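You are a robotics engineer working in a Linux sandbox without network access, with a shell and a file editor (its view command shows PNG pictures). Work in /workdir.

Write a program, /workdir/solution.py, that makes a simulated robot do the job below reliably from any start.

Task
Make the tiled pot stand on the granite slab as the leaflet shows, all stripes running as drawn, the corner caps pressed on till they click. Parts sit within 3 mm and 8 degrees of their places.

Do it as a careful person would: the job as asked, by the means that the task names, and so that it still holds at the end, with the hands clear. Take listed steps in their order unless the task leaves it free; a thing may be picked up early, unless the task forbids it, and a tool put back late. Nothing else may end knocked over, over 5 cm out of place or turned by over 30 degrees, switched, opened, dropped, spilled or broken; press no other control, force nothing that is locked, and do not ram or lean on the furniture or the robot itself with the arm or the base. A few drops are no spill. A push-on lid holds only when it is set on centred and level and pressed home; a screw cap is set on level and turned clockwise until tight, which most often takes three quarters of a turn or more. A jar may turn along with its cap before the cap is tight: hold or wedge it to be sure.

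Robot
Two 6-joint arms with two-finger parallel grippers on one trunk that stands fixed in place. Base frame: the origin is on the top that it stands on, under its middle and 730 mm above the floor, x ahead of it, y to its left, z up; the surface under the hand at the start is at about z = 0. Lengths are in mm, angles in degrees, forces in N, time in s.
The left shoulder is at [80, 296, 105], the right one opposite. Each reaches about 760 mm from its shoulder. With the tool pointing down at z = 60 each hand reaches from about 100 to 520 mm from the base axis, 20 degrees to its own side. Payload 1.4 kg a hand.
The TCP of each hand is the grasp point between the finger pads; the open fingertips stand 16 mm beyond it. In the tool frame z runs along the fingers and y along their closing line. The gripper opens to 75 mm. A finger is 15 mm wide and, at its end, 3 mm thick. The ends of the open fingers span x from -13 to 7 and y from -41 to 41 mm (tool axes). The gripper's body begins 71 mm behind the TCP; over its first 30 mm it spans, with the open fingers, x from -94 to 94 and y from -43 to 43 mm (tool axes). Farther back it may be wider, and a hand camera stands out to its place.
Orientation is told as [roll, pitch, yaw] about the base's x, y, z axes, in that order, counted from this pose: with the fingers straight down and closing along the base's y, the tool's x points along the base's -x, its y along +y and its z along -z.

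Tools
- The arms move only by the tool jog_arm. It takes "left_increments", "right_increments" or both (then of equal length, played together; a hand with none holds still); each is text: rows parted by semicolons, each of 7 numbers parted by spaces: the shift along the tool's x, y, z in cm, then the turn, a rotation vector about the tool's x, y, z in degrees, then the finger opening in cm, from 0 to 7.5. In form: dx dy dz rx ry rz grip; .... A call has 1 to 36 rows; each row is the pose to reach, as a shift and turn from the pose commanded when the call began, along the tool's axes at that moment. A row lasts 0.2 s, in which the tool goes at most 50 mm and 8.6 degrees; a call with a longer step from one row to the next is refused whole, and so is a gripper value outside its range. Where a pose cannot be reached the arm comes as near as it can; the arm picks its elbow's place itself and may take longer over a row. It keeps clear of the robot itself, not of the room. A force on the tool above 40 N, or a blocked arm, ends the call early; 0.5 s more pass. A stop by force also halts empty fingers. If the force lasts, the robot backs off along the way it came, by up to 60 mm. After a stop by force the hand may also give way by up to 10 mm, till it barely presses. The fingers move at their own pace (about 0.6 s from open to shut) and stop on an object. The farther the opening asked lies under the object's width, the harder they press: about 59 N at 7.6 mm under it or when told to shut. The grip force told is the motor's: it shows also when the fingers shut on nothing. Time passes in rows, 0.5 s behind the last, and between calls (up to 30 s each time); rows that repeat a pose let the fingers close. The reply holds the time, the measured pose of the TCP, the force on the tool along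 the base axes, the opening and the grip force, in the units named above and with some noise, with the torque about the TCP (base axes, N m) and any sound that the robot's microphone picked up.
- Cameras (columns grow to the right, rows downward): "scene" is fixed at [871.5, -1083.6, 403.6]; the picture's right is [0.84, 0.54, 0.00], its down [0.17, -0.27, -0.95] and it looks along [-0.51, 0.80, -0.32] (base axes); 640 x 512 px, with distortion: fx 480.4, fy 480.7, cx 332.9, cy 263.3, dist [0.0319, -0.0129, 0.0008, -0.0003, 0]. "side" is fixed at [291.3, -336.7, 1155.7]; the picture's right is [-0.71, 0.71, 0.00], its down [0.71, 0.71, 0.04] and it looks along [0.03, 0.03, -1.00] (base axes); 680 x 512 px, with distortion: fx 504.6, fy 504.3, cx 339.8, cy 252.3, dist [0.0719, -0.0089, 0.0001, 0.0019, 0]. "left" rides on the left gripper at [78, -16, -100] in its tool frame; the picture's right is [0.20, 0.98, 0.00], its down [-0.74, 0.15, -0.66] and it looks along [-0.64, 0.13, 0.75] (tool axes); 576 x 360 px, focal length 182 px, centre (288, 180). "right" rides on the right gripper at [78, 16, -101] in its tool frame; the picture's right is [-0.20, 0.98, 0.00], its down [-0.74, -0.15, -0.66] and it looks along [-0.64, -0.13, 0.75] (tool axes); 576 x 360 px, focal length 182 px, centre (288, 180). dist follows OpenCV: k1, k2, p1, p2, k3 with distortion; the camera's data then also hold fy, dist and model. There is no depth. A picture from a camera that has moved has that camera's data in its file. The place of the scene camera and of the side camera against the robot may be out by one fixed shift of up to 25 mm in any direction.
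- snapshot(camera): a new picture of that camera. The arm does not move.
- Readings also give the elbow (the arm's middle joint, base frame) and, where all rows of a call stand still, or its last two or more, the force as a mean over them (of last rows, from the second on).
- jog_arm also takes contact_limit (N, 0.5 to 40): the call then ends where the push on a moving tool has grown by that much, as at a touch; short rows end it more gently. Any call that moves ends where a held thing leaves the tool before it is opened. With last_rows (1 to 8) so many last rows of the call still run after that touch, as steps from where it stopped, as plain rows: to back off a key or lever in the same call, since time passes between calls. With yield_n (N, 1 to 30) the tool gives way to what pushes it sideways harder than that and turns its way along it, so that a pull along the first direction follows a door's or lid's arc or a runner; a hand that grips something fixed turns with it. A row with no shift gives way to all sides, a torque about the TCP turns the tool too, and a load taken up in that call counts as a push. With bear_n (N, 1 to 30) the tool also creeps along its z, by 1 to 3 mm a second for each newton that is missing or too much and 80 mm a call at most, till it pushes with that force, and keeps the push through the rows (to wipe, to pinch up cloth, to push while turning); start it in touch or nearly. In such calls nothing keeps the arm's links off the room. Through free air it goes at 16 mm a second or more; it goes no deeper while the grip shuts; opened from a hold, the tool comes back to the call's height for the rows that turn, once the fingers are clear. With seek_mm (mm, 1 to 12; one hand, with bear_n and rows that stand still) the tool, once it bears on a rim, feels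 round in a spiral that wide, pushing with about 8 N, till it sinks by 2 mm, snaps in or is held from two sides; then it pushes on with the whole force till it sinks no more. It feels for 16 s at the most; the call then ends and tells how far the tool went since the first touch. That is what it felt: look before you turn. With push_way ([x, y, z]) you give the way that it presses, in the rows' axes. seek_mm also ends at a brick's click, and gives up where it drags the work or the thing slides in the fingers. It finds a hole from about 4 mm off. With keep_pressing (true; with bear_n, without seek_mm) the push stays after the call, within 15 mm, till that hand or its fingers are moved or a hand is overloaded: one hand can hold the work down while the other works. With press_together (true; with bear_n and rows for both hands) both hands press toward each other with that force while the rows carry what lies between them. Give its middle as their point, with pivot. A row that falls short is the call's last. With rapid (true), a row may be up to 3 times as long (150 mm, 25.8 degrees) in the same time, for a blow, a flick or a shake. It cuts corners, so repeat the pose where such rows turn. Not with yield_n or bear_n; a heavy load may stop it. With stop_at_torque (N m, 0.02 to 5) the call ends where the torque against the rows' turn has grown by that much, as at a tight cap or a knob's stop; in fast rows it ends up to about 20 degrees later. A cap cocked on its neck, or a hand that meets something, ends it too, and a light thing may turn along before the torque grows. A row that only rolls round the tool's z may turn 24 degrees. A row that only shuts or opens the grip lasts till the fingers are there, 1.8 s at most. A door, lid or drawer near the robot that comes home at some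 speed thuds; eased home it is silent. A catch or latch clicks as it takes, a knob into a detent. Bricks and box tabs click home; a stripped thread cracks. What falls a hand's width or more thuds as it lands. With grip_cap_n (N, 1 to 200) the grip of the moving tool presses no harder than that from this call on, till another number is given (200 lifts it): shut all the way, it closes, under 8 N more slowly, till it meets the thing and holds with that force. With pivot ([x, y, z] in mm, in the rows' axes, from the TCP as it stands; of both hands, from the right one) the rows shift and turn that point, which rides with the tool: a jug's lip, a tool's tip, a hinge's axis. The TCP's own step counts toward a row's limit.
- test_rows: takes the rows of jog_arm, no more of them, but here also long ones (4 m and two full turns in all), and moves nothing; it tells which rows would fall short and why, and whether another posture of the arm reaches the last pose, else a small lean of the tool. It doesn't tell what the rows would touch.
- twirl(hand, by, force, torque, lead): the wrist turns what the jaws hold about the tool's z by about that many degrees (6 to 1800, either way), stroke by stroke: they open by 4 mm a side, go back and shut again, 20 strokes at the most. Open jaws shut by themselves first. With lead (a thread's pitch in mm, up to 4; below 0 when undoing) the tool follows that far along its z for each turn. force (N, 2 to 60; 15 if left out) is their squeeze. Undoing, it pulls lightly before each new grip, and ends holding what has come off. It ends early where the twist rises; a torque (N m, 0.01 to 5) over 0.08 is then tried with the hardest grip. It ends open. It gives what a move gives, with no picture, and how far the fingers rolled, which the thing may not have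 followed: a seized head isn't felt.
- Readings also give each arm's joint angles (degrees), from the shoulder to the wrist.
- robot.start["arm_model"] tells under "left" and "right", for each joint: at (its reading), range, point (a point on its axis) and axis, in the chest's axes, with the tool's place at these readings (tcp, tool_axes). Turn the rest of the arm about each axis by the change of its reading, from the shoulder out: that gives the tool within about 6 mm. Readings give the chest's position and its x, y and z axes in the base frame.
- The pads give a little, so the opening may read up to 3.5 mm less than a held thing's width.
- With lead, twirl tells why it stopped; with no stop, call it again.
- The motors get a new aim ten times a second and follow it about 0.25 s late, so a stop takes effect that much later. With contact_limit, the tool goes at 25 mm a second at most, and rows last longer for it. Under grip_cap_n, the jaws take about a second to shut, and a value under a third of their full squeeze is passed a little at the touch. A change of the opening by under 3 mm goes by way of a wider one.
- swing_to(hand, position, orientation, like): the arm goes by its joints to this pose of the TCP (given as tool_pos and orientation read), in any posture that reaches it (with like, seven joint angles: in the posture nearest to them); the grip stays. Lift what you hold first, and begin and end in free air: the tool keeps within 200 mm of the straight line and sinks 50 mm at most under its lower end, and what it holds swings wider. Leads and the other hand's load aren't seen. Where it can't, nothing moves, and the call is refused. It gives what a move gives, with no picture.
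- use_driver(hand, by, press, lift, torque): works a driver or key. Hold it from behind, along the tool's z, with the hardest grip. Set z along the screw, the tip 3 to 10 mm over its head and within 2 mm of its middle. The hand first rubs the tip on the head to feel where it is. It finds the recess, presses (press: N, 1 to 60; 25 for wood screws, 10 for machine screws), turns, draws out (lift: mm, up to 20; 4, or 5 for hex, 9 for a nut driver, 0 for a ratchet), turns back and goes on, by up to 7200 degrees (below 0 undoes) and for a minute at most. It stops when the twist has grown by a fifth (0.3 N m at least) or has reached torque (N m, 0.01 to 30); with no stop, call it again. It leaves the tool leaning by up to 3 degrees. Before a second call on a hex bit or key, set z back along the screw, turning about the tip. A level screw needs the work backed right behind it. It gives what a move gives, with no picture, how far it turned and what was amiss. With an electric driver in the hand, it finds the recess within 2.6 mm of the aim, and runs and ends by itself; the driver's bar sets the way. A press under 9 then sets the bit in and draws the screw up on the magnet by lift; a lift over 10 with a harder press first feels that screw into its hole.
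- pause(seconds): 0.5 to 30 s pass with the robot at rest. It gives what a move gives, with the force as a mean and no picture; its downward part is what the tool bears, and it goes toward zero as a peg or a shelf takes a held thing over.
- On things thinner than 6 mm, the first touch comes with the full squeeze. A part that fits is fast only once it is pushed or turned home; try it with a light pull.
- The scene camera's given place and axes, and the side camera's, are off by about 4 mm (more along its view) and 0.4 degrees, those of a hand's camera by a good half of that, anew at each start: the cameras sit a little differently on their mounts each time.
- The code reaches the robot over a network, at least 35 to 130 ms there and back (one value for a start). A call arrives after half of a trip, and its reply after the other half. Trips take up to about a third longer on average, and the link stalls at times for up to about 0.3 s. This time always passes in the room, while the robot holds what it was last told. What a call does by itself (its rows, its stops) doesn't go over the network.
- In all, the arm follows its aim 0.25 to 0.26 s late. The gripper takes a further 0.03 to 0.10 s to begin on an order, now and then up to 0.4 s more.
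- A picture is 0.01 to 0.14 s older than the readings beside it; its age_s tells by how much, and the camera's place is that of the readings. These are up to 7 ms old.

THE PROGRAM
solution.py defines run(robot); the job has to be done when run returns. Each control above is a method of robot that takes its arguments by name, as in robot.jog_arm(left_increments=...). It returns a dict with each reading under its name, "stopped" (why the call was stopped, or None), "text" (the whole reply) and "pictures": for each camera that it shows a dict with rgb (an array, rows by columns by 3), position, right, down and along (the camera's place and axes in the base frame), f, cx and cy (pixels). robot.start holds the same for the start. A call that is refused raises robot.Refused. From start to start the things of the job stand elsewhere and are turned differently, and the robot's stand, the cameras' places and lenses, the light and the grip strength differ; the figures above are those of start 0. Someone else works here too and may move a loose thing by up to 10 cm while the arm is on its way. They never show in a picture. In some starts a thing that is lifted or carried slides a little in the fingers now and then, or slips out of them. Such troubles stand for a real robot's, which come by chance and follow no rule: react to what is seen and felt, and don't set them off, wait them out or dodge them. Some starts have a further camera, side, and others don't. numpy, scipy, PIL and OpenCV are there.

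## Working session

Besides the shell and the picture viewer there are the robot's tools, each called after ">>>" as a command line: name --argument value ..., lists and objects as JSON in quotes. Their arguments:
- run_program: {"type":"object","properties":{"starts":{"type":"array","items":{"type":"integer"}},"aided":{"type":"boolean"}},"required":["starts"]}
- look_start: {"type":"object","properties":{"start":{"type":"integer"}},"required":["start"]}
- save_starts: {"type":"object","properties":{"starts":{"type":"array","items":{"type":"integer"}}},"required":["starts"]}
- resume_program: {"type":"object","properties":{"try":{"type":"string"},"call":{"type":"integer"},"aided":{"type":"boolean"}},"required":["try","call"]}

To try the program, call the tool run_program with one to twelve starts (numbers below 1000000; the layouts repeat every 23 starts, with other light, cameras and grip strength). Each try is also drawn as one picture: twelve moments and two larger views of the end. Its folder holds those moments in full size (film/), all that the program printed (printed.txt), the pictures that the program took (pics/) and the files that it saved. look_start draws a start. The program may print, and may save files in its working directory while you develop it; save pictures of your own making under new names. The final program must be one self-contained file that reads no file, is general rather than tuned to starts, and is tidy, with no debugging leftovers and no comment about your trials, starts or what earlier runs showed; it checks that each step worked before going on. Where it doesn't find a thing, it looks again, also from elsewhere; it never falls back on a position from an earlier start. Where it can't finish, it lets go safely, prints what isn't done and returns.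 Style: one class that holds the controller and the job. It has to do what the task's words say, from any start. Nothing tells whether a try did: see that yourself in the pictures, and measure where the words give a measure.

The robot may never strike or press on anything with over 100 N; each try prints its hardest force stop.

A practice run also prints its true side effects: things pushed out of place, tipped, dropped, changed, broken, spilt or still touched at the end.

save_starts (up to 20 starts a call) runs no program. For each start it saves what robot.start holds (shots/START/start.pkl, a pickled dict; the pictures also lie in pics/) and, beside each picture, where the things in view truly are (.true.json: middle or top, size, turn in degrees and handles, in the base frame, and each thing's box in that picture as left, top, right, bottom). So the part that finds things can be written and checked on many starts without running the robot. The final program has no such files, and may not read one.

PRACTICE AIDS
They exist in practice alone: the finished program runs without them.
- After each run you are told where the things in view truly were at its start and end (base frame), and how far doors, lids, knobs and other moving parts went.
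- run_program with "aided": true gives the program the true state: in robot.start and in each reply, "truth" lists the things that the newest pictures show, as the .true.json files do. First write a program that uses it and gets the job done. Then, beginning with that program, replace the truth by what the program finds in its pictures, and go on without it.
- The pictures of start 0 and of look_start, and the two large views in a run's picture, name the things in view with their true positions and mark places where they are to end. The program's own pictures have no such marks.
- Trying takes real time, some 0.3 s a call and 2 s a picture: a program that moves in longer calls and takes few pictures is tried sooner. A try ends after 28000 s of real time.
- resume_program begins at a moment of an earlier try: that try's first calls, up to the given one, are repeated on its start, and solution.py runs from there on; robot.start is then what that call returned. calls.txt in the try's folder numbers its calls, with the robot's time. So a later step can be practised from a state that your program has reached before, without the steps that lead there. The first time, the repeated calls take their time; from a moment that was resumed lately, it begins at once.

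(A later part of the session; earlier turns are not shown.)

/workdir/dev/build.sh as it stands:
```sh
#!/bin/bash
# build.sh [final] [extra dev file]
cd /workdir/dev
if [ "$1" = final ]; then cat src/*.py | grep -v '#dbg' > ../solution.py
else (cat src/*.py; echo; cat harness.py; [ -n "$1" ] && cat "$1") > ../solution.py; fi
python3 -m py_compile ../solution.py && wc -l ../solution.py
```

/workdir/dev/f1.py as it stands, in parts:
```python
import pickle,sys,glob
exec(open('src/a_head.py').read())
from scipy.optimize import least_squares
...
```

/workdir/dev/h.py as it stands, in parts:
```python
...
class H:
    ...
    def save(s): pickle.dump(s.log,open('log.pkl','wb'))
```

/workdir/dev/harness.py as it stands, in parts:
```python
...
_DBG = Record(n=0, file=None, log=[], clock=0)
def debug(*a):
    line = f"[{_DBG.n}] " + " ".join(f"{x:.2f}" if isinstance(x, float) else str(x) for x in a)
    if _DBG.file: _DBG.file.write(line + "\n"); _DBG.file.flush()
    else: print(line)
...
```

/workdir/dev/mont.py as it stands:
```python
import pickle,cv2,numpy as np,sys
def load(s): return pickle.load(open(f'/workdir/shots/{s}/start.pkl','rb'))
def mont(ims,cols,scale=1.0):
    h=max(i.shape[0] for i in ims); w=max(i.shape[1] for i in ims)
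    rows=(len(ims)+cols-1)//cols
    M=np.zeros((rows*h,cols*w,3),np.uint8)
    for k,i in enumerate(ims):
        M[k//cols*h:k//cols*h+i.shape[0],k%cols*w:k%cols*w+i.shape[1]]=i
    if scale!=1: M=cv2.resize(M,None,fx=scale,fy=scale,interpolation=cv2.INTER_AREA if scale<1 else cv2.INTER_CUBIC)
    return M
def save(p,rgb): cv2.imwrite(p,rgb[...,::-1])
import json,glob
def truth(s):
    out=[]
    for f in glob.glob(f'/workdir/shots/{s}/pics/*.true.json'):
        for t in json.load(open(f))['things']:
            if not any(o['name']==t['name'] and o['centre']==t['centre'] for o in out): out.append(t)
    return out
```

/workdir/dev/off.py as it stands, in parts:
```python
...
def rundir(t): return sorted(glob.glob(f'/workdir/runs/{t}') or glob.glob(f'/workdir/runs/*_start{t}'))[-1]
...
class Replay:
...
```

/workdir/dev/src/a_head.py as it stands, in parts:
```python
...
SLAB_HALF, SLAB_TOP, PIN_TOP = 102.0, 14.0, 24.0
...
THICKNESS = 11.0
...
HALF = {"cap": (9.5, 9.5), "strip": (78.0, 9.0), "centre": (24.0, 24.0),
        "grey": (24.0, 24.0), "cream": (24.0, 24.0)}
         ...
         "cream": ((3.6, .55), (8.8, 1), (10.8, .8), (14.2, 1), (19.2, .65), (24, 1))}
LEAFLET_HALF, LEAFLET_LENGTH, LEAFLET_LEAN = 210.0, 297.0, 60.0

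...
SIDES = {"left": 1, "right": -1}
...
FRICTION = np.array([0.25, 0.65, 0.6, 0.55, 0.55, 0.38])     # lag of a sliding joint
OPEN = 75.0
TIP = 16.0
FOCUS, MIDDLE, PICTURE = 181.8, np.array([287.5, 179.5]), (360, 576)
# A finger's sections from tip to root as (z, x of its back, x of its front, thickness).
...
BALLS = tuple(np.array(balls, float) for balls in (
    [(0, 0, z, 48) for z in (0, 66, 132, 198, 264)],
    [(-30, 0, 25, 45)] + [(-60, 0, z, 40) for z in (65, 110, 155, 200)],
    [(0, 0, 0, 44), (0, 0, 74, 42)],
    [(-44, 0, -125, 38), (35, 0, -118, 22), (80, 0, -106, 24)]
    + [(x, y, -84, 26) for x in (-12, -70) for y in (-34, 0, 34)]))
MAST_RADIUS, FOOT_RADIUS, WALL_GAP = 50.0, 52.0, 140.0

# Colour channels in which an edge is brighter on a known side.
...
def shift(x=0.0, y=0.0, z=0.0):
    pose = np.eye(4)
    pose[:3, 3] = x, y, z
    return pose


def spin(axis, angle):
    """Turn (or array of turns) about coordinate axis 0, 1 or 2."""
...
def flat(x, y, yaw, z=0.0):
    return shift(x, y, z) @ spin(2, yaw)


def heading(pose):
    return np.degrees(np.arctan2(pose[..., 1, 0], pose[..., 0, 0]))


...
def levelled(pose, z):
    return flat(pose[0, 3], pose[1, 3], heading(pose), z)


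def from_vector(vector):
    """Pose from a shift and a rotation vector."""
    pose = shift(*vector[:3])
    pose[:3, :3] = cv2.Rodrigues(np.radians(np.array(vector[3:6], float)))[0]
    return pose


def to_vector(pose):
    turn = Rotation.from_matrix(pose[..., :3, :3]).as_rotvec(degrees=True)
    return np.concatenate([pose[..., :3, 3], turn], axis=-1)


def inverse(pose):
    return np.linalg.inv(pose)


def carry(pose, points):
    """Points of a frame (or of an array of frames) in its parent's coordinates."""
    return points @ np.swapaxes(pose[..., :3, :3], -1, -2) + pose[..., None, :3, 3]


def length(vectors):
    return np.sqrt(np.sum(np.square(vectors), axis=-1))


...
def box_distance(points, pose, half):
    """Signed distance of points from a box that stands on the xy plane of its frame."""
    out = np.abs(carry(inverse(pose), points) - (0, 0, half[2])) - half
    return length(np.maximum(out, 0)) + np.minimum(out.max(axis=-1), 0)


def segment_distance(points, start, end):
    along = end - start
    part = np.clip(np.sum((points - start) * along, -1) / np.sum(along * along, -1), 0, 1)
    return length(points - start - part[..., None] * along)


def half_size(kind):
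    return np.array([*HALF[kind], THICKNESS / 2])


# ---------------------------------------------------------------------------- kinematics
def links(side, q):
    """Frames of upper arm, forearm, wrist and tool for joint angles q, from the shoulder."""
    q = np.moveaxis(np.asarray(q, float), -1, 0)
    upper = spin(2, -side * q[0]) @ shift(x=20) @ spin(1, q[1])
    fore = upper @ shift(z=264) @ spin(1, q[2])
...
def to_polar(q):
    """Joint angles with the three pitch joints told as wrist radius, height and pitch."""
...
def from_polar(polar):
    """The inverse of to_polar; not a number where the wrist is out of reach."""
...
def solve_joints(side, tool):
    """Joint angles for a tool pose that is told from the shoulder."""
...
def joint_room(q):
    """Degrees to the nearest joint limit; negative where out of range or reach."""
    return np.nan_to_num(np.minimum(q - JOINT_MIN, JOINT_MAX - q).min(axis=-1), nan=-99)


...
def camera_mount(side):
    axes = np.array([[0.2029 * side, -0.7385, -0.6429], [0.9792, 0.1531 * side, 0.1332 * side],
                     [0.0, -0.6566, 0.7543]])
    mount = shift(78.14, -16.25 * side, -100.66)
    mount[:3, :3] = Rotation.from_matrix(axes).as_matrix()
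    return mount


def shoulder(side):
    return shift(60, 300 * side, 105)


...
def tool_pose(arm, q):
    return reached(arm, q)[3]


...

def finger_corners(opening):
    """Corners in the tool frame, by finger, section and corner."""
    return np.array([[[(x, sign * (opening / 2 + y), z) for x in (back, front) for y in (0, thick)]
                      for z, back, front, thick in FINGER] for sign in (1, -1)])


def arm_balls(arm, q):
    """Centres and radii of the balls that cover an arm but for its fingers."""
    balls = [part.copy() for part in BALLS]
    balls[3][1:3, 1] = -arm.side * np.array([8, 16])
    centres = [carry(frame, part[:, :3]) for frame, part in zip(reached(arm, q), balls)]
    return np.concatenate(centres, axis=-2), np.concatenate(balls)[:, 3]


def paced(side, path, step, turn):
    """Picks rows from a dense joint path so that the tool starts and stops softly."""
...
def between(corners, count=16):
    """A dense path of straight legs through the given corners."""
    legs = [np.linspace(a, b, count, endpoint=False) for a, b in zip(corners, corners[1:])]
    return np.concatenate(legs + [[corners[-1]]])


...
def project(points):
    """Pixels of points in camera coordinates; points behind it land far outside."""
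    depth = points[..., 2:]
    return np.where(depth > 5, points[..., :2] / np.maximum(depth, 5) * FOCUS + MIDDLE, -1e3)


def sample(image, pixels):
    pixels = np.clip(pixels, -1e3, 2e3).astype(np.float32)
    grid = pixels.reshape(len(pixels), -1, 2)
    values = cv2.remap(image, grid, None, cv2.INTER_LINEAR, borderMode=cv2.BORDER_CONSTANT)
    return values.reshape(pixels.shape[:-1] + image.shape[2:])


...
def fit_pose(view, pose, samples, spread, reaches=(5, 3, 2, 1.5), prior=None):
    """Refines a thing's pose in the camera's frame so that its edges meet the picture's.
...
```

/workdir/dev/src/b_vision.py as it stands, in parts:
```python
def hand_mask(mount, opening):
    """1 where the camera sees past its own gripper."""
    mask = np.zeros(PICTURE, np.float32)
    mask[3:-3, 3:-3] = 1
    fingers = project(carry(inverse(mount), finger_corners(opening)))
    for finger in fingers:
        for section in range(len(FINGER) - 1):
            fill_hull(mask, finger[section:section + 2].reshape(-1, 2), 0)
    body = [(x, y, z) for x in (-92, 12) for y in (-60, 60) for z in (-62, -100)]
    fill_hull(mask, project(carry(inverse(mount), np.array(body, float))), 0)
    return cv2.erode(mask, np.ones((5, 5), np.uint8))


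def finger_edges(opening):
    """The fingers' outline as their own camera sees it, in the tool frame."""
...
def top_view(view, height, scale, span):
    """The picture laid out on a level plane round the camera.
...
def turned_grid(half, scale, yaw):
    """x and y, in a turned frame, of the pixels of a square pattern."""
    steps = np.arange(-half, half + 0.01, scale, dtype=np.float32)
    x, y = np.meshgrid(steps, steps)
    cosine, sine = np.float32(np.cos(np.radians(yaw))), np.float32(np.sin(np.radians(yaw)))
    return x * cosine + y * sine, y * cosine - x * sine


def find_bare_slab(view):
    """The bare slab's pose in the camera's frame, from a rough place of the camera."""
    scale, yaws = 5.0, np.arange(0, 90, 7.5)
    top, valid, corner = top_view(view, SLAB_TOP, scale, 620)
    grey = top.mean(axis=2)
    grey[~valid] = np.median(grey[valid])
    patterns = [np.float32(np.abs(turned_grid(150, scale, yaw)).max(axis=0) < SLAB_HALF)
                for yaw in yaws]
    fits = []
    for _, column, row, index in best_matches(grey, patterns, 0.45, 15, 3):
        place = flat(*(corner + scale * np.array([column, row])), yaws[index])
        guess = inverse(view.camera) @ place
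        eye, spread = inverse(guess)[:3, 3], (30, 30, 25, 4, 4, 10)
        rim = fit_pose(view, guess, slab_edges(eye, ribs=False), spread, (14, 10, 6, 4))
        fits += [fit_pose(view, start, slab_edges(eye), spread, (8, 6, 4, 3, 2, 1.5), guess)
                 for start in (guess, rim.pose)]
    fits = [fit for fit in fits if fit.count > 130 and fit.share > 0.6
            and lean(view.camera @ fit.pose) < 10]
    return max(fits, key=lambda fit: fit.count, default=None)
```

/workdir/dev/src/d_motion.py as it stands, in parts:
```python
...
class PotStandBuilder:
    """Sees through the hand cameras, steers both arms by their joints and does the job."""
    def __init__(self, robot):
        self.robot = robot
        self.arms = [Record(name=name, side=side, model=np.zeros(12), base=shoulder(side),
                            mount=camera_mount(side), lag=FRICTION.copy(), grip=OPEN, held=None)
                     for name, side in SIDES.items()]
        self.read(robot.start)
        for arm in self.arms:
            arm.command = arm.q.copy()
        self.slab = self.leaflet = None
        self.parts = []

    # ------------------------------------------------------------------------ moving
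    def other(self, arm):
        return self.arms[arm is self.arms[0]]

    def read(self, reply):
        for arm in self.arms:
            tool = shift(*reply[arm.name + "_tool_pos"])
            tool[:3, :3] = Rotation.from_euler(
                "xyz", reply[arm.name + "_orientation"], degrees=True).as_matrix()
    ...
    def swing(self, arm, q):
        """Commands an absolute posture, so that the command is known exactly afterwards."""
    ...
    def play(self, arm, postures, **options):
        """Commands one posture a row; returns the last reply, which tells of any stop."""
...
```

```bash
cd /workdir/dev && python3 - <<'E'
s=open('src/a_head.py').read()
s=s.replace('''OPEN = 75.0
''','''# An arm's model: joint offsets, sag, shift and turn of its foot, shift and turn of its camera.
MODEL = np.array([0.0] * 6 + [0, 0.3, 0.6, 0.45, -0.43, 0] + [0, 0, -3, 0, -0.5, 0] + [0] * 6)
MODEL_SPREAD = np.array([1.5, 1.5, 2, 3, 3, 2, 0.01, 0.15, 0.6, 0.3, 0.2, 0.01,
                         12, 8, 5, 0.5, 0.6, 0.3, 0.7, 0.7, 0.7, 0.3, 0.3, 0.3])
FOLDED = np.array([35, -10, 105, 84, 90, 0.0])
OPEN = 75.0
''')
s=s.replace("MAST_RADIUS, FOOT_RADIUS, WALL_GAP = 50.0, 52.0, 140.0\n",'''# Balls that cover the mast and the arms' feet.
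TRUNK = np.array([(0, 0, z, 55) for z in range(0, 600, 50)]
                 + [(60, y, z, 50) for y in (300, -300) for z in (10, 55)], float)
''')
s=s.replace("LEAFLET_HALF, LEAFLET_LENGTH, LEAFLET_LEAN = 210.0, 297.0, 60.0","LEAFLET_HALF, LEAFLET_LENGTH, LEAFLET_LEAN, WALL_GAP = 210.0, 297.0, 60.0, 145.0")
s=s.replace('''def half_size(kind):''','''def leaflet_distance(points, leaflet):
    """Signed distance from the leaning leaflet and the wall behind it.

    The leaflet's frame lies in the middle of its foot, with x toward the wall.
    """
    x, y, z = np.moveaxis(carry(inverse(leaflet), points), -1, 0)
    slope = np.radians(LEAFLET_LEAN)
    front = z * np.cos(slope) - x * np.sin(slope)
    beside = np.maximum(np.abs(y) - LEAFLET_HALF, z - LEAFLET_LENGTH * np.sin(slope))
    return np.minimum(np.maximum(front, beside), WALL_GAP - x)


def half_size(kind):''')
s=s.replace('''def finger_corners(opening):''','''def set_model(arm, model):
    arm.model = model
    arm.base = shoulder(arm.side) @ from_vector(model[12:18])
    arm.mount = shift(z=TIP) @ from_vector(model[18:24]) @ shift(z=-TIP) @ arm.finger_mount


def lookout_postures():
    """An even spread of postures from which a hand camera overlooks the table."""
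    low, high = (-125, 190, 170, 130, 65, -112), (100, 480, 330, 190, 115, 112)
    postures = from_polar(np.random.default_rng(0).uniform(low, high, (5000, 6)))
    return postures[joint_room(postures) > 3]


def finger_corners(opening):''')
open('src/a_head.py','w').write(s)
s=open('src/b_vision.py').read()
s=s.replace("for y in (-60, 60) for z in (-62, -100)]","for y in (-45, 45) for z in (-62, -100)]")
s+='''

def find_leaflet(views):
    """The leaflet's frame, from its bright foot of known width on the dark table."""
    scale, yaws = 5.0, np.arange(-70, 70.1, 2.5)
    x, y = np.meshgrid(np.arange(-50, 1200, scale), np.arange(-900, 900, scale))
    total, weight = np.zeros(x.shape, np.float32), np.full(x.shape, 1e-3, np.float32)
    for view in views:
        seen = carry(inverse(view.camera), np.stack([x, y, 0 * x], axis=-1))
        pixels = project(seen)
        near = (sample(view.clear, pixels) > 0.99) * (300 / length(seen)) ** 4
        total += near * np.clip(sample(view.image, pixels).mean(axis=2) / view.table - 1, -0.2, 1)
        weight += near
    scores = []
    for yaw in yaws:
        depth, side = turned_grid(300, scale, yaw)
        inside = (np.abs(side) < LEAFLET_HALF - 10) & (depth > 0) & (depth < 30)
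        front = (np.abs(side) < LEAFLET_HALF + 60) & (depth < 0) & (depth > -30)
        terms = [cv2.filter2D(total / weight, -1, np.float32(area / area.sum())) for area in (
            inside, front, *((np.abs(side - end * (LEAFLET_HALF + 45)) < 35)
                             & (depth > 0) & (depth < 40) for end in (-1, 1)))]
        scores.append(terms[0] - terms[1] - 0.5 * (terms[2] + terms[3]))
    scores = np.array(scores) * ((x > 250) & (np.abs(y) < 600))
    index, row, column = np.unravel_index(scores.argmax(), scores.shape)
    debug("leaflet", x[row, column], y[row, column], yaws[index], float(scores.max()))  #dbg
    return flat(x[row, column], y[row, column], yaws[index]) if scores.max() > 0.25 else None


def sharpness(arm, postures, points):
    """Pixels to the mm with which each posture's camera would show each point."""
    cameras = tool_pose(arm, postures) @ arm.mount
    seen = carry(inverse(cameras), points)
    distance = length(seen)
    rise = np.maximum(cameras[:, 2, 3:] - points[:, 2], 0) / distance
    clear = sample(hand_mask(arm.mount, arm.opening), project(seen)) > 0.99
    return clear * FOCUS * np.sqrt(rise) / distance
'''
open('src/b_vision.py','w').write(s)
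s=open('src/d_motion.py').read()
old=s[s.index("        self.arms = [Record"):s.index("    # ------------------------------------------------------------------------ moving")]
new='''        self.arms = [Record(name=name, side=side, finger_mount=camera_mount(side), grip=OPEN,
                            lag=FRICTION.copy(), held=None, sights=[])
                     for name, side in SIDES.items()]
        self.read(robot.start)
        for arm in self.arms:
            set_model(arm, MODEL)
            arm.command = arm.q.copy()
        self.slab = self.leaflet = None
        self.lookouts = lookout_postures()
        self.parts = []

'''
s=s.replace(old,new)
s+='''
    def clearance(self, arm, q, grip=None, held=None):
        """How far an arm in these postures stays from table, trunk, leaflet and other arm."""
        centres, radii = arm_balls(arm, q)
        floor = (centres[..., 2] - radii).min(axis=-1)
        tips = finger_corners(arm.grip if grip is None else grip).reshape(-1, 3)
        if held is not None:
            tips = np.vstack([tips, carry(held.pose, outline(held.kind))])
        centres = np.concatenate([centres, carry(tool_pose(arm, q), tips)], axis=-2)
        radii = np.r_[radii, np.zeros(len(tips))]
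        others, sizes = arm_balls(self.other(arm), self.other(arm).q)
        others, sizes = np.vstack([others, TRUNK[:, :3]]), np.r_[sizes, TRUNK[:, 3]]
        outer = len(BALLS[0]) + 2
        gaps = length(centres[..., outer:, None, :] - others) - radii[outer:, None] - sizes
        room = np.minimum(floor, gaps.min(axis=(-1, -2)))
        if self.leaflet is not None:
            room = np.minimum(room, (leaflet_distance(centres, self.leaflet) - radii).min(axis=-1))
        return room

    def lowest(self, arm, q):
        """Height of the lowest point of the fingers and of what they hold."""
        tips = finger_corners(arm.grip).reshape(-1, 3)
        if arm.held is not None:
            tips = np.vstack([tips, carry(arm.held.pose, outline(arm.held.kind))])
        return carry(tool_pose(arm, q), tips)[..., 2].min(axis=-1)

    def route(self, arm, goal, margin=20):
        """A free joint path to the goal, drawn in and raised as far as needed, or None."""
        ends = np.array([arm.command, goal])
        margin = min(margin, self.clearance(arm, ends, held=arm.held).min() - 2)
        floor = min(CARRY_HEIGHT - 8, self.lowest(arm, ends).min() - 2)
        ends = to_polar(ends)
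        for radius, rise, upright in itertools.product((600, 340, 270, 205), (0, 35, 80), (0, 1)):
            via = ends.copy()
            via[:, 1] = np.minimum(via[:, 1], radius)
            if upright:
                via[:, 2:5] = to_polar(FOLDED)[2:5] - (50, 0, 0)
            via[:, 2] += rise
            path = from_polar(between([ends[0], *via, ends[1]], 24))
            if (joint_room(path).min() > 0 and self.lowest(arm, path).min() >= floor
                    and self.clearance(arm, path, held=arm.held).min() >= margin):
                return path
        return None

    def follow(self, arm, path, step=36):
        """Runs along a joint path; tells whether the arm got to its end."""
        reply = self.play(arm, paced(arm.side, path, step, 7.5))
        if reply["stopped"] or np.abs(arm.q - arm.command).max() > 2:
            debug("follow short", arm.q - path[-1])  #dbg
            self.swing(arm, arm.q)
            return False
        return True

    def travel(self, arm, goal, margin=20):
        path = self.route(arm, goal, margin)
        return path is not None and self.follow(arm, path)
'''
open('src/d_motion.py','w').write(s)
s=open('src/a_head.py').read()
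s=s.replace('''def half_size(kind):
    return np.array([*HALF[kind], THICKNESS / 2])
''','''def half_size(kind):
    return np.array([*HALF[kind], THICKNESS / 2])


def outline(kind):
    """Points round the underside of a part."""
    x, y = HALF[kind]
    return np.array([(a, b, 0) for a in np.linspace(-x, x, 2 + int(x // 16)) for b in (-y, 0, y)])
''')
s=s.replace("OPEN = 75.0\n","OPEN = 75.0\nCARRY_HEIGHT = 42.0\n")
open('src/a_head.py','w').write(s)
E
cat > src/e_look.py <<'E'

    # ------------------------------------------------------------------------ looking
    def look(self, arm):
        picture = self.robot.snapshot(camera=arm.name)["pictures"][arm.name]
        told = shift(*picture["position"])
        axes = np.transpose([picture[axis] for axis in ("right", "down", "along")])
        told[:3, :3] = Rotation.from_matrix(axes).as_matrix()
        arm.q = solve_joints(arm.side, inverse(shoulder(arm.side)) @ told
                             @ inverse(camera_mount(arm.side)))
        view = Record(arm=arm, q=arm.q.copy(), other_q=self.other(arm).q.copy(),
                      opening=arm.opening, image=picture["rgb"].astype(np.float32))
        view.call = _DBG.n  #dbg
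        self.situate(view)
        return view

    def situate(self, view):
        """Works out from the arm's model where a picture was taken, and the table's shade."""
        view.tool = tool_pose(view.arm, view.q)
        view.camera = view.tool @ view.arm.mount
        view.clear = hand_mask(view.arm.mount, view.opening)
        top, valid, _ = top_view(view, 0, 8.0, 280)
        grey = top[valid].mean(axis=1)
        dark = top[valid][grey <= np.percentile(grey, 60)]
        view.table = float(np.median(dark.mean(axis=1)))
        view.tint = dark.mean(axis=0) / dark.mean()

    def in_sight(self, view, points):
        """Which points a view shows, past the arms, the mast and the leaflet."""
        eye = view.camera[:3, 3]
        seen = sample(view.clear, project(carry(inverse(view.camera), points))) > 0.99
        own, own_sizes = arm_balls(view.arm, view.q)
        others, sizes = arm_balls(self.other(view.arm), view.other_q)
        gripper = len(BALLS[3])
        centres = np.vstack([own[:-gripper], others, TRUNK[:, :3]])
        radii = np.r_[own_sizes[:-gripper], sizes, TRUNK[:, 3]]
        seen &= (segment_distance(centres[:, None], eye, points) > radii[:, None] - 8).all(axis=0)
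        if self.leaflet is not None:
            rays = eye + np.linspace(0.05, 1, 20)[:, None, None] * (points - eye)
            seen &= leaflet_distance(rays, self.leaflet).min(axis=0) > 0
        return seen

    def visit(self, arm, worth, margin=20):
        """Goes to the most worthwhile lookout that it can reach and takes a picture there."""
        order = np.argsort(-worth)[:150]
        order = order[worth[order] > 0]
        for index in order[self.clearance(arm, self.lookouts[order]) > margin][:12]:
            if self.travel(arm, self.lookouts[index], margin):
                return self.look(arm)
        return None

    # ------------------------------------------------------------------------ calibrating
    def note_slab(self, view):
        """Keeps a view of the bare slab as a measurement for the arm's model."""
        fit = find_bare_slab(view)
        if fit is None:
            return False
        if self.slab is None:
            self.slab = levelled(view.camera @ fit.pose, 0)
        turn = spin(2, 90 * round((heading(self.slab) - heading(view.camera @ fit.pose)) / 90))
        axes = np.kron(np.eye(2), turn[:3, :3])
        spread = axes.T @ inverse(fit.information) @ axes
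        spread += np.diag(np.square([0.8, 0.8, 0.8, 0.13, 0.13, 0.13]))
        view.arm.sights.append(Record(view=view, pose=fit.pose @ turn,
                                      weight=inverse(np.linalg.cholesky(spread))))
        return True

    def adjust_models(self):
        """Fits both arms' models and the slab's place to all views of the slab."""
        def misses(values):
            self.slab = flat(*values[:3])
            found = []
            for arm, model in zip(self.arms, values[3:].reshape(2, -1)):
                set_model(arm, model)
                found.append((model - MODEL) / MODEL_SPREAD)
                if arm.sights:
                    cameras = tool_pose(arm, np.array([s.view.q for s in arm.sights])) @ arm.mount
                    miss = to_vector(inverse(cameras @ [s.pose for s in arm.sights]) @ self.slab)
                    found += [sight.weight @ row for sight, row in zip(arm.sights, miss)]
            return np.concatenate(found)

        start = np.r_[self.slab[:2, 3], heading(self.slab), self.arms[0].model, self.arms[1].model]
        left = misses(least_squares(misses, start, loss="soft_l1", f_scale=2, max_nfev=25).x)
        debug("models", len(self.arms[0].sights), len(self.arms[1].sights), float(left.std()), float(np.abs(left).max()))  #dbg

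    def fit_fingers(self, arm, views):
        """Finds where the camera truly sits from the dark fingers in its pictures."""
        image = np.percentile([view.image for view in views], 88, axis=0).astype(np.float32)
        still = Record(image=image, clear=np.ones(PICTURE, np.float32))
        fit = fit_pose(still, inverse(camera_mount(arm.side)), finger_edges(views[-1].opening),
                       (5, 5, 5, 0.01, 0.01, 0.01), (10, 8, 5, 3, 2))
        debug("fingers", fit.share, (inverse(fit.pose) - camera_mount(arm.side))[:3, 3])  #dbg
        if fit.share > 0.6:
            arm.finger_mount = inverse(fit.pose)

    def fold(self, arm):
        """Draws an arm in and up where it stands, then turns it inward."""
        corners = [arm.command, np.r_[arm.command[0], FOLDED[1:5], arm.command[5]], FOLDED]
        self.follow(arm, from_polar(between(to_polar(np.array(corners)))))

    def look_round(self):
        """The first pictures, from folded postures that need no knowledge of the room."""
        views = []
        for arm in self.arms:
            self.fold(arm)
        for azimuth in (35, 15, 50):
            for arm in self.arms:
                for roll in (0, -110, -55, 55, 110):
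                    self.follow(arm, between([arm.command, np.r_[azimuth, FOLDED[1:5], roll]]))
                    views.append(self.look(arm))
                    self.note_slab(views[-1])
                self.fold(arm)
            if self.slab is not None:
                self.adjust_models()
                for view in views:
                    self.situate(view)
                self.leaflet = find_leaflet(views)
                if self.leaflet is not None:
                    return views
        raise Unfinished("the slab or the leaflet is not to be seen")

    def park(self, arm):
        """Folds an arm to where it is least in the other's way."""
        postures = np.array([np.r_[azimuth, FOLDED[1:]] for azimuth in range(-135, 61, 15)])
        hands = tool_pose(arm, postures)[:, :2, 3]
        away = (np.minimum(length(hands - self.slab[:2, 3]), 450)
                + np.minimum(length(hands - (250, 0)), 450) - 0.2 * np.abs(postures[:, 0]))
        order = np.argsort(-away)
        for index in order[self.clearance(arm, postures[order]) > 40]:
            if np.abs(arm.command - postures[index]).max() < 1 or self.travel(arm, postures[index]):
                return

    def calibrate(self, arm):
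        """Views the slab from unlike postures, which shows how the arm truly stands."""
        points = carry(self.slab, np.array([(x, y, SLAB_TOP) for x in (-90, -30, 30, 90)
                                            for y in (-90, -30, 30, 90)]))
        scale = np.array([40, 35, 40, 25, 20, 70])
        views = []
        while len(views) < 14 and len(arm.sights) < 9 + (len(views) < 6) * 99:
            sharp = sharpness(arm, self.lookouts, points)
            tried = [sight.view.q for sight in arm.sights] + [view.q for view in views] + [FOLDED]
            novelty = length((self.lookouts[:, None] - tried) / scale).min(axis=1)
            worth = (sharp > 0).mean(axis=1) ** 2 * np.minimum(sharp.mean(axis=1), 0.7) * novelty
            view = self.visit(arm, worth, 50 if len(arm.sights) < 3 else 35)
            if view is None:
                break
            views.append(view)
            if self.note_slab(view):
                self.adjust_models()
        return views

    def survey(self):
        """Finds slab and leaflet and calibrates both arms; returns all pictures taken."""
        views = self.look_round()
        for arm in sorted(self.arms, key=lambda arm: -len(arm.sights)):
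            self.park(self.other(arm))
            views += self.calibrate(arm)
            self.fit_fingers(arm, [view for view in views if view.arm is arm])
        self.adjust_models()
        for view in views:
            self.situate(view)
        leaflet = find_leaflet(views)
        self.leaflet = self.leaflet if leaflet is None else leaflet
        return views
E
cat > src/c_errors.py <<'E'


class Unfinished(Exception):
    """The job cannot go on."""
E
cat > t7.py <<'E'
from off import *
LF=pickle.load(open('leaf.pkl','rb'))
for s in (0,1,3,12,15,19):
    R=Replay(rundir(f'006_start{s}'));j=PotStandBuilder(R);views=[]
    for n,k,r in R.L[1:]:
        r=getattr(R,n)() if n!='snapshot' or k['camera'] not in SIDES else None
        if n=='jog_arm': j.read(r)
        elif r is None: views.append(j.look(j.arms[k['camera']=='right']));j.note_slab(views[-1])
    t=time.time();j.adjust_models()
    for v in views: j.situate(v)
    t1=time.time();find_leaflet(views);print(s,np.round(LF[s][:3]),j.slab[:2,3],t1-t,time.time()-t1)
print(len(j.lookouts))
E
python3 t7.py
```

```text
[22] models 0 4 0.34 1.81
[22] leaflet 545.00 -75.00 45.00 0.77
0 [560. -80.  45.] [ 342.69 -343.65] 0.9371852874755859 3.0389413833618164
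[22] models 2 0 1.48 6.02
[22] leaflet 300.00 -545.00 -35.00 0.56
1 [538. -33. -46.] [416.81 144.59] 0.5494272708892822 2.591691493988037
[22] models 1 3 0.40 1.58
[22] leaflet 615.00 -120.00 45.00 0.78
3 [623. -88.  46.] [ 458.6 -186.7] 1.6622397899627686 2.7109813690185547
[22] models 5 2 2.86 26.18
[22] leaflet 530.00 220.00 0.00 0.76
12 [548. 211.  -1.] [337.37 124.66] 1.29402494430542 2.733518600463867
[22] models 3 1 0.96 4.29
[22] leaflet 465.00 10.00 2.50 0.80
15 [481.   7.   1.] [334.16 -17.08] 1.9768319129943848 2.6149420738220215
[22] models 5 1 0.56 1.86
[22] leaflet 530.00 265.00 2.50 0.80
19 [550. 244.   0.] [298.29 209.99] 2.2117867469787598 2.4457590579986572
4044
```

```bash
cd /workdir/dev && sed -i 's/fit.count > 130 and fit.share > 0.6/fit.count > 130 and fit.share > 0.8/' src/b_vision.py && cat > t7.py <<'E'
from off import *
LF=pickle.load(open('leaf.pkl','rb'));ims=[]
for s in (1,15,3):
    R=Replay(rundir(f'006_start{s}'));j=PotStandBuilder(R);views=[]
    for n,k,r in R.L[1:]:
        r=getattr(R,n)() if n!='snapshot' or k['camera'] not in SIDES else None
        if n=='jog_arm': j.read(r)
        elif r is None: views.append(j.look(j.arms[k['camera']=='right']));j.note_slab(views[-1])
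    j.adjust_models()
    for v in views: j.situate(v)
    scale=5.
    x, y = np.meshgrid(np.arange(-50, 1200, scale), np.arange(-900, 900, scale))
    total, weight = np.zeros(x.shape, np.float32), np.full(x.shape, 1e-3, np.float32)
    for view in views:
        seen = carry(inverse(view.camera), np.stack([x, y, 0 * x], axis=-1))
        pixels = project(seen)
        near = (sample(view.clear, pixels) > 0.99) * (300 / length(seen)) ** 4
        total += near * np.clip(sample(view.image, pixels).mean(axis=2) / view.table - 1, -0.2, 1)
        weight += near
    ims.append(np.uint8(np.clip((total/weight+.2)*210,0,255))[...,None].repeat(3,2));print([round(v.table) for v in views])
save('a.png',mont(ims,3,1.4))
E
python3 t7.py
```

```text
[22] models 1 0 0.10 0.68
[62, 55, 56, 50, 69, 51, 63, 59, 51, 53]
[22] models 2 1 0.42 1.88
[60, 56, 58, 54, 49, 64, 73, 64, 62, 64]
[22] models 1 3 0.40 1.58
[66, 71, 67, 60, 74, 65, 69, 64, 59, 79]
```

View /workdir/dev/a.png

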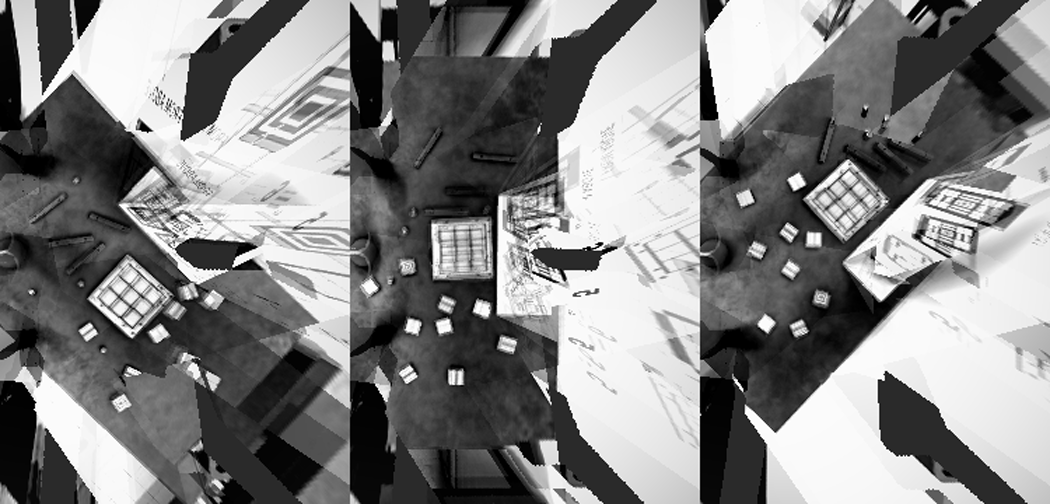

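```bash
cd /workdir/dev && python3 - <<'E'
s=open('src/b_vision.py').read()
old=s[s.index("def find_leaflet"):s.index("def sharpness")]
new='''def find_leaflet(views, slab):
    """The leaflet's frame, from its bright foot of known width on the dark table."""
    scale, yaws = 5.0, np.arange(-70, 70.1, 2.0)
    x, y = np.meshgrid(np.arange(0, 1100, scale), np.arange(-850, 850, scale))
    ground = np.stack([x, y, 0 * x], axis=-1)
    weight = np.full(x.shape, 1e-3)
    total = 0.5 * weight
    for view in views:
        seen = carry(inverse(view.camera), ground)
        pixels = project(seen)
        near = (sample(view.clear, pixels) > 0.99) * (300 / length(seen)) ** 4
        shade = sample(view.image, pixels).mean(axis=2) / view.table
        total += near * np.clip(2 * (shade - 1.25), 0, 1)
        weight += near
    bright = np.float32(total / weight)
    bright[box_distance(ground, slab, np.full(3, SLAB_HALF + 10)) <= 0] = 0
    scores = []
    for yaw in yaws:
        depth, side = turned_grid(340, scale, yaw)
        side = np.abs(side) - LEAFLET_HALF
        areas = ((1, (side < 0) & (depth > 0) & (depth < 35)),
                 (-1, (side < 60) & (depth < 0) & (depth > -35)),
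                 (-0.4, (side > 0) & (side < 40) & (depth > 0) & (depth < 25)),
                 (-0.6, (side > 20) & (side < 100) & (depth > 0) & (depth < 120)))
        kernel = sum(sign * area / area.sum() for sign, area in areas)
        scores.append(cv2.filter2D(bright, -1, np.float32(kernel)))
    scores = np.array(scores) * ((x > 250) & (np.abs(y) < 550))
    index, row, column = np.unravel_index(scores.argmax(), scores.shape)
    debug("leaflet", x[row, column], y[row, column], yaws[index], float(scores.max()), float((scores * (np.hypot(x - x[row, column], y - y[row, column]) > 150)).max()))  #dbg
    return flat(x[row, column], y[row, column], yaws[index]) if scores.max() > 0.4 else None


'''
open('src/b_vision.py','w').write(s.replace(old,new))
s=open('src/e_look.py').read().replace("find_leaflet(views)","find_leaflet(views, self.slab)");open('src/e_look.py','w').write(s)
E
cat > t7.py <<'E'
from off import *
LF=pickle.load(open('leaf.pkl','rb'))
for s in (0,1,3,12,15,19):
    R=Replay(rundir(f'006_start{s}'));j=PotStandBuilder(R);views=[]
    for n,k,r in R.L[1:]:
        r=getattr(R,n)() if n!='snapshot' or k['camera'] not in SIDES else None
        if n=='jog_arm': j.read(r)
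        elif r is None: views.append(j.look(j.arms[k['camera']=='right']));j.note_slab(views[-1])
    t=time.time();j.adjust_models()
    for v in views: j.situate(v)
    t1=time.time();find_leaflet(views,j.slab);print(s,np.round(LF[s][:3]),j.slab[:2,3],'%.1f %.1f'%(t1-t,time.time()-t1))
E
python3 t7.py
cat > x_survey.py <<'E'
def main(job):
    views = job.survey()
    for a in job.arms: debug(a.name, a.model)
    debug('slab', job.slab[:2,3], heading(job.slab))
    job.views = views
    for v in views: v.image = v.image.astype(np.uint8); v.clear = None
E
./build.sh x_survey.py
```

```text
[22] models 0 4 0.34 1.81
[22] leaflet 545.00 -75.00 44.00 0.61 0.25
0 [560. -80.  45.] [ 342.69 -343.65] 0.9 1.1
[22] models 1 0 0.10 0.68
[22] leaflet 505.00 -25.00 -44.00 0.50 0.26
1 [538. -33. -46.] [402.45 156.55] 0.6 0.9
[22] models 1 3 0.40 1.58
[22] leaflet 610.00 -115.00 44.00 0.61 0.24
3 [623. -88.  46.] [ 458.6 -186.7] 1.6 1.0
[22] models 4 2 0.74 3.29
[22] leaflet 530.00 215.00 0.00 0.45 0.32
12 [548. 211.  -1.] [337.66 124.02] 1.7 1.0
[22] models 2 1 0.42 1.88
[22] leaflet 475.00 5.00 0.00 0.75 0.38
15 [481.   7.   1.] [341.43 -11.61] 1.2 1.0
[22] models 5 1 0.56 1.86
[22] leaflet 525.00 280.00 0.00 0.51 0.31
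19 [550. 244.   0.] [298.29 209.99] 2.0 1.2
871 ../solution.py
```

```bash
cd /workdir/dev && python3 - <<'E'
s=open('src/b_vision.py').read()
s=s.replace("    scores = np.array(scores) * ((x > 250) & (np.abs(y) < 550))\n","    far = np.maximum(length(ground - slab[:3, 3]) - 350, 0)\n    scores = (np.array(scores) - far / 1500) * (x > 250)\n").replace("scores.max() > 0.4 else","scores.max() > 0.3 else")
open('src/b_vision.py','w').write(s)
E
./build.sh x_survey.py
```

```text
872 ../solution.py
```

>>> run_program --starts '[0,11,13,19]'

```text
start 0: the program ran to its end; ended at 145 s after 62 calls; force stops 0; side effects: none; picture: runs/007_start0/film.png
truly, at the start (base frame, mm): granite slab middle [354.0, -350.0, 12.0], turned -101.0 degrees; brown centre tile middle [222.0, -155.0, 6.0], turned 66.0 degrees; grey striped tile middle [328.0, 144.0, 6.0], turned -51.0 degrees; grey striped tile middle [168.0, -54.0, 6.0], turned 28.0 degrees; grey striped tile middle [53.0, -115.0, 6.0], turned -52.0 degrees; grey striped tile middle [128.0, -209.0, 6.0], turned -47.0 degrees; cream striped tile middle [410.0, -74.0, 6.0], turned -94.0 degrees; cream striped tile middle [225.0, 132.0, 6.0], turned 179.0 degrees; cream striped tile middle [349.0, 23.0, 6.0], turned 69.0 degrees; cream striped tile middle [247.0, -13.0, 6.0], turned -60.0 degrees; walnut edge strip middle [583.0, -421.0, 6.0], turned 21.0 degrees; walnut edge strip middle [588.0, -256.0, 6.0], turned -107.0 degrees; walnut edge strip middle [464.0, -598.0, 6.0], turned 145.0 degrees; walnut edge strip middle [781.0, -356.0, 6.0], turned -84.0 degrees; brass corner cap middle [573.0, -140.0, 6.0], turned -124.0 degrees; brass corner cap middle [473.0, -176.0, 6.0],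 turned -168.0 degrees
truly, at the end (base frame, mm): granite slab middle [354.0, -350.0, 12.0], turned -101.0 degrees; brown centre tile middle [222.0, -155.0, 6.0], turned 66.0 degrees; grey striped tile middle [328.0, 144.0, 6.0], turned -51.0 degrees; grey striped tile middle [168.0, -54.0, 6.0], turned 28.0 degrees; grey striped tile middle [53.0, -115.0, 6.0], turned -52.0 degrees; grey striped tile middle [128.0, -209.0, 6.0], turned -47.0 degrees; cream striped tile middle [410.0, -74.0, 6.0], turned -94.0 degrees; cream striped tile middle [225.0, 132.0, 6.0], turned 179.0 degrees; cream striped tile middle [349.0, 23.0, 6.0], turned 69.0 degrees; cream striped tile middle [247.0, -13.0, 6.0], turned -60.0 degrees; walnut edge strip middle [583.0, -421.0, 6.0], turned 21.0 degrees; walnut edge strip middle [588.0, -256.0, 6.0], turned -107.0 degrees; walnut edge strip middle [464.0, -598.0, 6.0], turned 145.0 degrees; walnut edge strip middle [781.0, -356.0, 6.0], turned -84.0 degrees; brass corner cap middle [573.0, -140.0, 6.0], turned -124.0 degrees; brass corner cap middle [473.0, -176.0, 6.0], turned -168.0 degrees

start 11: the program ran to its end; ended at 160 s after 68 calls; force stops 0; side effects: none; picture: runs/007_start11/film.png
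truly, at the start (base frame, mm): granite slab middle [410.0, 156.0, 12.0], turned -135.0 degrees; brown centre tile middle [484.0, 611.0, 6.0], turned -26.0 degrees; grey striped tile middle [337.0, 356.0, 6.0], turned -142.0 degrees; grey striped tile middle [794.0, 231.0, 6.0], turned 101.0 degrees; grey striped tile middle [611.0, 211.0, 6.0], turned 66.0 degrees; grey striped tile middle [500.0, 424.0, 6.0], turned -81.0 degrees; cream striped tile middle [757.0, 418.0, 6.0], turned 47.0 degrees; cream striped tile middle [598.0, 390.0, 6.0], turned -147.0 degrees; cream striped tile middle [553.0, 275.0, 6.0], turned -45.0 degrees; cream striped tile middle [625.0, 312.0, 6.0], turned 37.0 degrees; walnut edge strip middle [355.0, -22.0, 6.0], turned -41.0 degrees; walnut edge strip middle [206.0, 255.0, 6.0], turned 139.0 degrees; walnut edge strip middle [263.0, -71.0, 6.0], turned -46.0 degrees; walnut edge strip middle [82.0, -85.0, 6.0], turned -162.0 degrees; brass corner cap middle [187.0, -124.0, 6.0], turned 149.0 degrees; brass corner cap middle [338.0, -69.0, 6.0], turned -31.0 degrees
truly, at the end (base frame, mm): granite slab middle [410.0, 156.0, 12.0], turned -135.0 degrees; brown centre tile middle [484.0, 611.0, 6.0], turned -26.0 degrees; grey striped tile middle [337.0, 356.0, 6.0], turned -142.0 degrees; grey striped tile middle [794.0, 231.0, 6.0], turned 101.0 degrees; grey striped tile middle [611.0, 211.0, 6.0], turned 66.0 degrees; grey striped tile middle [500.0, 424.0, 6.0], turned -81.0 degrees; cream striped tile middle [757.0, 418.0, 6.0], turned 47.0 degrees; cream striped tile middle [598.0, 390.0, 6.0], turned -147.0 degrees; cream striped tile middle [553.0, 275.0, 6.0], turned -45.0 degrees; cream striped tile middle [625.0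, 312.0, 6.0], turned 37.0 degrees; walnut edge strip middle [307.0, 37.0, 6.0], turned -40.0 degrees; walnut edge strip middle [206.0, 255.0, 6.0], turned 139.0 degrees; walnut edge strip middle [263.0, -71.0, 6.0], turned -46.0 degrees; walnut edge strip middle [82.0, -85.0, 6.0], turned -162.0 degrees; brass corner cap middle [187.0, -124.0, 6.0], turned 149.0 degrees; brass corner cap middle [338.0, -69.0, 6.0], turned -31.0 degrees

start 13: the program ran to its end; ended at 133 s after 58 calls; force stops 0; side effects: none; picture: runs/007_start13/film.png
truly, at the start (base frame, mm): granite slab middle [330.0, -150.0, 12.0], turned -90.0 degrees; brown centre tile middle [301.0, 173.0, 6.0], turned 90.0 degrees; grey striped tile middle [134.0, 191.0, 6.0], turned 103.0 degrees; grey striped tile middle [492.0, -105.0, 6.0], turned -164.0 degrees; grey striped tile middle [218.0, 106.0, 6.0], turned 139.0 degrees; grey striped tile middle [126.0, -27.0, 6.0], turned -48.0 degrees; cream striped tile middle [424.0, 281.0, 6.0], turned 32.0 degrees; cream striped tile middle [398.0, 104.0, 6.0], turned -28.0 degrees; cream striped tile middle [171.0, -132.0, 6.0], turned -52.0 degrees; cream striped tile middle [405.0, 15.0, 6.0], turned -19.0 degrees; walnut edge strip middle [426.0, -302.0, 6.0], turned -173.0 degrees; walnut edge strip middle [257.0, -380.0, 6.0], turned -155.0 degrees; walnut edge strip middle [203.0, -516.0, 6.0], turned -171.0 degrees; walnut edge strip middle [461.0, -512.0, 6.0], turned -91.0 degrees; brass corner cap middle [139.0, -325.0, 6.0], turned -93.0 degrees; brass corner cap middle [183.0, -231.0, 6.0], turned 23.0 degrees
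truly, at the end (base frame, mm): granite slab middle [330.0, -150.0, 12.0], turned -90.0 degrees; brown centre tile middle [301.0, 173.0, 6.0], turned 90.0 degrees; grey striped tile middle [134.0, 191.0, 6.0], turned 103.0 degrees; grey striped tile middle [492.0, -105.0, 6.0], turned -164.0 degrees; grey striped tile middle [218.0, 106.0, 6.0], turned 139.0 degrees; grey striped tile middle [126.0, -27.0, 6.0], turned -48.0 degrees; cream striped tile middle [424.0, 281.0, 6.0], turned 32.0 degrees; cream striped tile middle [398.0, 104.0, 6.0], turned -28.0 degrees; cream striped tile middle [171.0, -132.0, 6.0], turned -52.0 degrees; cream striped tile middle [405.0, 15.0, 6.0], turned -19.0 degrees; walnut edge strip middle [426.0, -302.0, 6.0], turned -173.0 degrees; walnut edge strip middle [257.0, -380.0, 6.0], turned -155.0 degrees; walnut edge strip middle [203.0, -516.0, 6.0], turned -171.0 degrees; walnut edge strip middle [461.0, -512.0, 6.0], turned -91.0 degrees; brass corner cap middle [139.0, -325.0, 6.0], turned -93.0 degrees; brass corner cap middle [183.0, -231.0, 6.0], turned 23.0 degrees

start 19: the program ran to its end; ended at 150 s after 67 calls; force stops 0; side effects: none; picture: runs/007_start19/film.png
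truly, at the start (base frame, mm): granite slab middle [310.0, 205.0, 12.0], turned -102.0 degrees; brown centre tile middle [423.0, 393.0, 6.0], turned -165.0 degrees; grey striped tile middle [144.0, 386.0, 6.0], turned 169.0 degrees; grey striped tile middle [269.0, 711.0, 6.0], turned 161.0 degrees; grey striped tile middle [123.0, 557.0, 6.0], turned 152.0 degrees; grey striped tile middle [507.0, 642.0, 6.0], turned -72.0 degrees; cream striped tile middle [317.0, 535.0, 6.0], turned -123.0 degrees; cream striped tile middle [466.0, 474.0, 6.0], turned 144.0 degrees; cream striped tile middle [233.0, 461.0, 6.0], turned -12.0 degrees; cream striped tile middle [477.0, 313.0, 6.0], turned 80.0 degrees; walnut edge strip middle [114.0, 91.0, 6.0], turned 85.0 degrees; walnut edge strip middle [400.0, 54.0, 6.0], turned -2.0 degrees; walnut edge strip middle [314.0, -149.0, 6.0], turned -90.0 degrees; walnut edge strip middle [518.0, -84.0, 6.0], turned 7.0 degrees; brass corner cap middle [264.0, -79.0, 6.0], turned -88.0 degrees; brass corner cap middle [460.0, 231.0, 6.0], turned 104.0 degrees
truly, at the end (base frame, mm): granite slab middle [286.0, 268.0, 12.0], turned -102.0 degrees; brown centre tile middle [423.0, 393.0, 6.0], turned -165.0 degrees; grey striped tile middle [144.0, 386.0, 6.0], turned 169.0 degrees; grey striped tile middle [269.0, 711.0, 6.0], turned 161.0 degrees; grey striped tile middle [123.0, 557.0, 6.0], turned 152.0 degrees; grey striped tile middle [507.0, 642.0, 6.0], turned -72.0 degrees; cream striped tile middle [317.0, 535.0, 6.0], turned -123.0 degrees; cream striped tile middle [466.0, 474.0, 6.0], turned 144.0 degrees; cream striped tile middle [233.0, 461.0, 6.0], turned -12.0 degrees; cream striped tile middle [477.0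, 313.0, 6.0], turned 80.0 degrees; walnut edge strip middle [114.0, 91.0, 6.0], turned 85.0 degrees; walnut edge strip middle [400.0, 54.0, 6.0], turned -2.0 degrees; walnut edge strip middle [314.0, -149.0, 6.0], turned -90.0 degrees; walnut edge strip middle [518.0, -84.0, 6.0], turned 7.0 degrees; brass corner cap middle [264.0, -79.0, 6.0], turned -88.0 degrees; brass corner cap middle [460.0, 231.0, 6.0], turned 104.0 degrees
```

```bash
cd /workdir; for d in runs/007_*; do echo $d; grep -v "models" $d/debug.txt | cut -c1-220; grep models $d/debug.txt | tail -1; done
```

```text
runs/007_start0
[24] leaflet 540.00 -70.00 44.00 0.60 0.30
[39] fingers 1.00 [-0.5  -1.02  2.3 ]
[62] fingers 1.00 [-0.56 -0.45 -1.34]
[62] leaflet 555.00 -85.00 44.00 0.68 0.24
[62] left [ 0.48 -0.52  0.04 -2.52  0.24 -0.82 -0.    0.31  0.35  0.39 -0.53  0.   -8.44  1.55 -0.14  0.59 -1.01 -0.02 -0.27 -0.42 -0.21  0.04 -0.05  0.08]
[62] right [-0.91 -0.11 -0.39  2.   -2.17 -0.11 -0.    0.17  0.97  0.9  -0.55 -0.    8.44 -1.55 -2.27 -0.01 -0.69 -0.03 -0.89  0.01 -0.23 -0.13 -0.02 -0.  ]
[62] slab [ 352.63 -349.24] 78.17
[62] cpu 25.85
[62] models 9 9 0.84 3.03
runs/007_start11
[24] leaflet 550.00 0.00 -46.00 0.50 0.31
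[37] fingers 1.00 [ 1.54 -0.34  0.69]
[41] follow short [ 0.18 -1.6   2.8  -2.4  -0.51 -0.42]
[68] fingers 1.00 [-2.57 -0.28  4.68]
[68] leaflet 545.00 5.00 -44.00 0.63 0.25
[68] left [ 0.52  0.18 -0.45  0.07 -0.6   1.86 -0.    0.11  0.68  0.73 -0.44 -0.   -5.35  0.21  0.44  0.13 -0.5  -0.02 -1.15  0.28 -0.15  0.18  0.09 -0.08]
[68] right [-0.31 -0.02  0.23  3.82  0.98 -3.35 -0.    0.07  0.53  0.4  -0.43  0.    5.35 -0.21 -2.18 -0.73 -0.76 -0.01 -0.8  -0.07  0.21 -0.03 -0.   -0.05]
[68] slab [401.8  149.18] 44.46
[68] cpu 23.47
[68] models 9 8 0.66 1.67
runs/007_start13
[24] leaflet 555.00 -190.00 0.00 0.77 0.30
[37] fingers 1.00 [-1.16 -3.52  6.66]
[58] fingers 1.00 [ 3.4  -1.62 -0.27]
[58] leaflet 560.00 -180.00 0.00 0.65 0.27
[58] left [ 0.6  -0.08 -0.77 -3.71  1.65  1.11  0.    0.31  0.96  0.53 -0.35 -0.   -1.49  0.97  2.6   0.17 -0.75 -0.02 -1.23 -0.4   0.05 -0.01  0.31  0.03]
[58] right [ 0.32  0.27 -0.53 -2.92  1.29 -1.22  0.    0.28  0.53  0.6  -0.29  0.    1.49 -0.97 -0.26  0.11 -0.82  0.01 -0.91 -0.07 -0.    0.01  0.14 -0.02]
[58] slab [ 344.6  -150.91] -0.00
[58] cpu 23.32
[58] models 9 10 0.74 2.67
runs/007_start19
[24] leaflet 520.00 255.00 0.00 0.53 0.23
[33] fingers 1.00 [-0.29 -0.03  1.15]
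[54] follow short [-0.83 -1.04 -0.24  2.5   0.54 -0.15]
[58] follow short [-0.97 -0.39 -0.43  4.18  0.55 -0.59]
[62] follow short [-0.88 -1.28  0.58  2.62  0.46 -0.54]
[67] fingers 1.00 [-1.73  0.29  3.78]
[67] leaflet 535.00 225.00 4.00 0.39 0.17
[67] left [ -0.79   0.97 -16.29  21.64   2.32   0.77  -0.     0.31   0.45   0.76  -0.36   0.     9.61  21.89 -69.29   0.26  -0.56   0.03  -1.41  -1.04   0.62  -0.05  -0.04   0.1 ]
[67] right [  0.65  -0.51   0.12  -3.4    0.6   -1.48   0.     0.35   0.5    0.6   -0.69  -0.    -9.61 -21.89   0.71  -0.11  -0.87   0.03  -1.05   0.06  -0.57  -0.07  -0.17  -0.04]
[67] slab [282.1  245.93] 78.91
[67] cpu 25.19
[67] models 8 8 8.13 63.58
```

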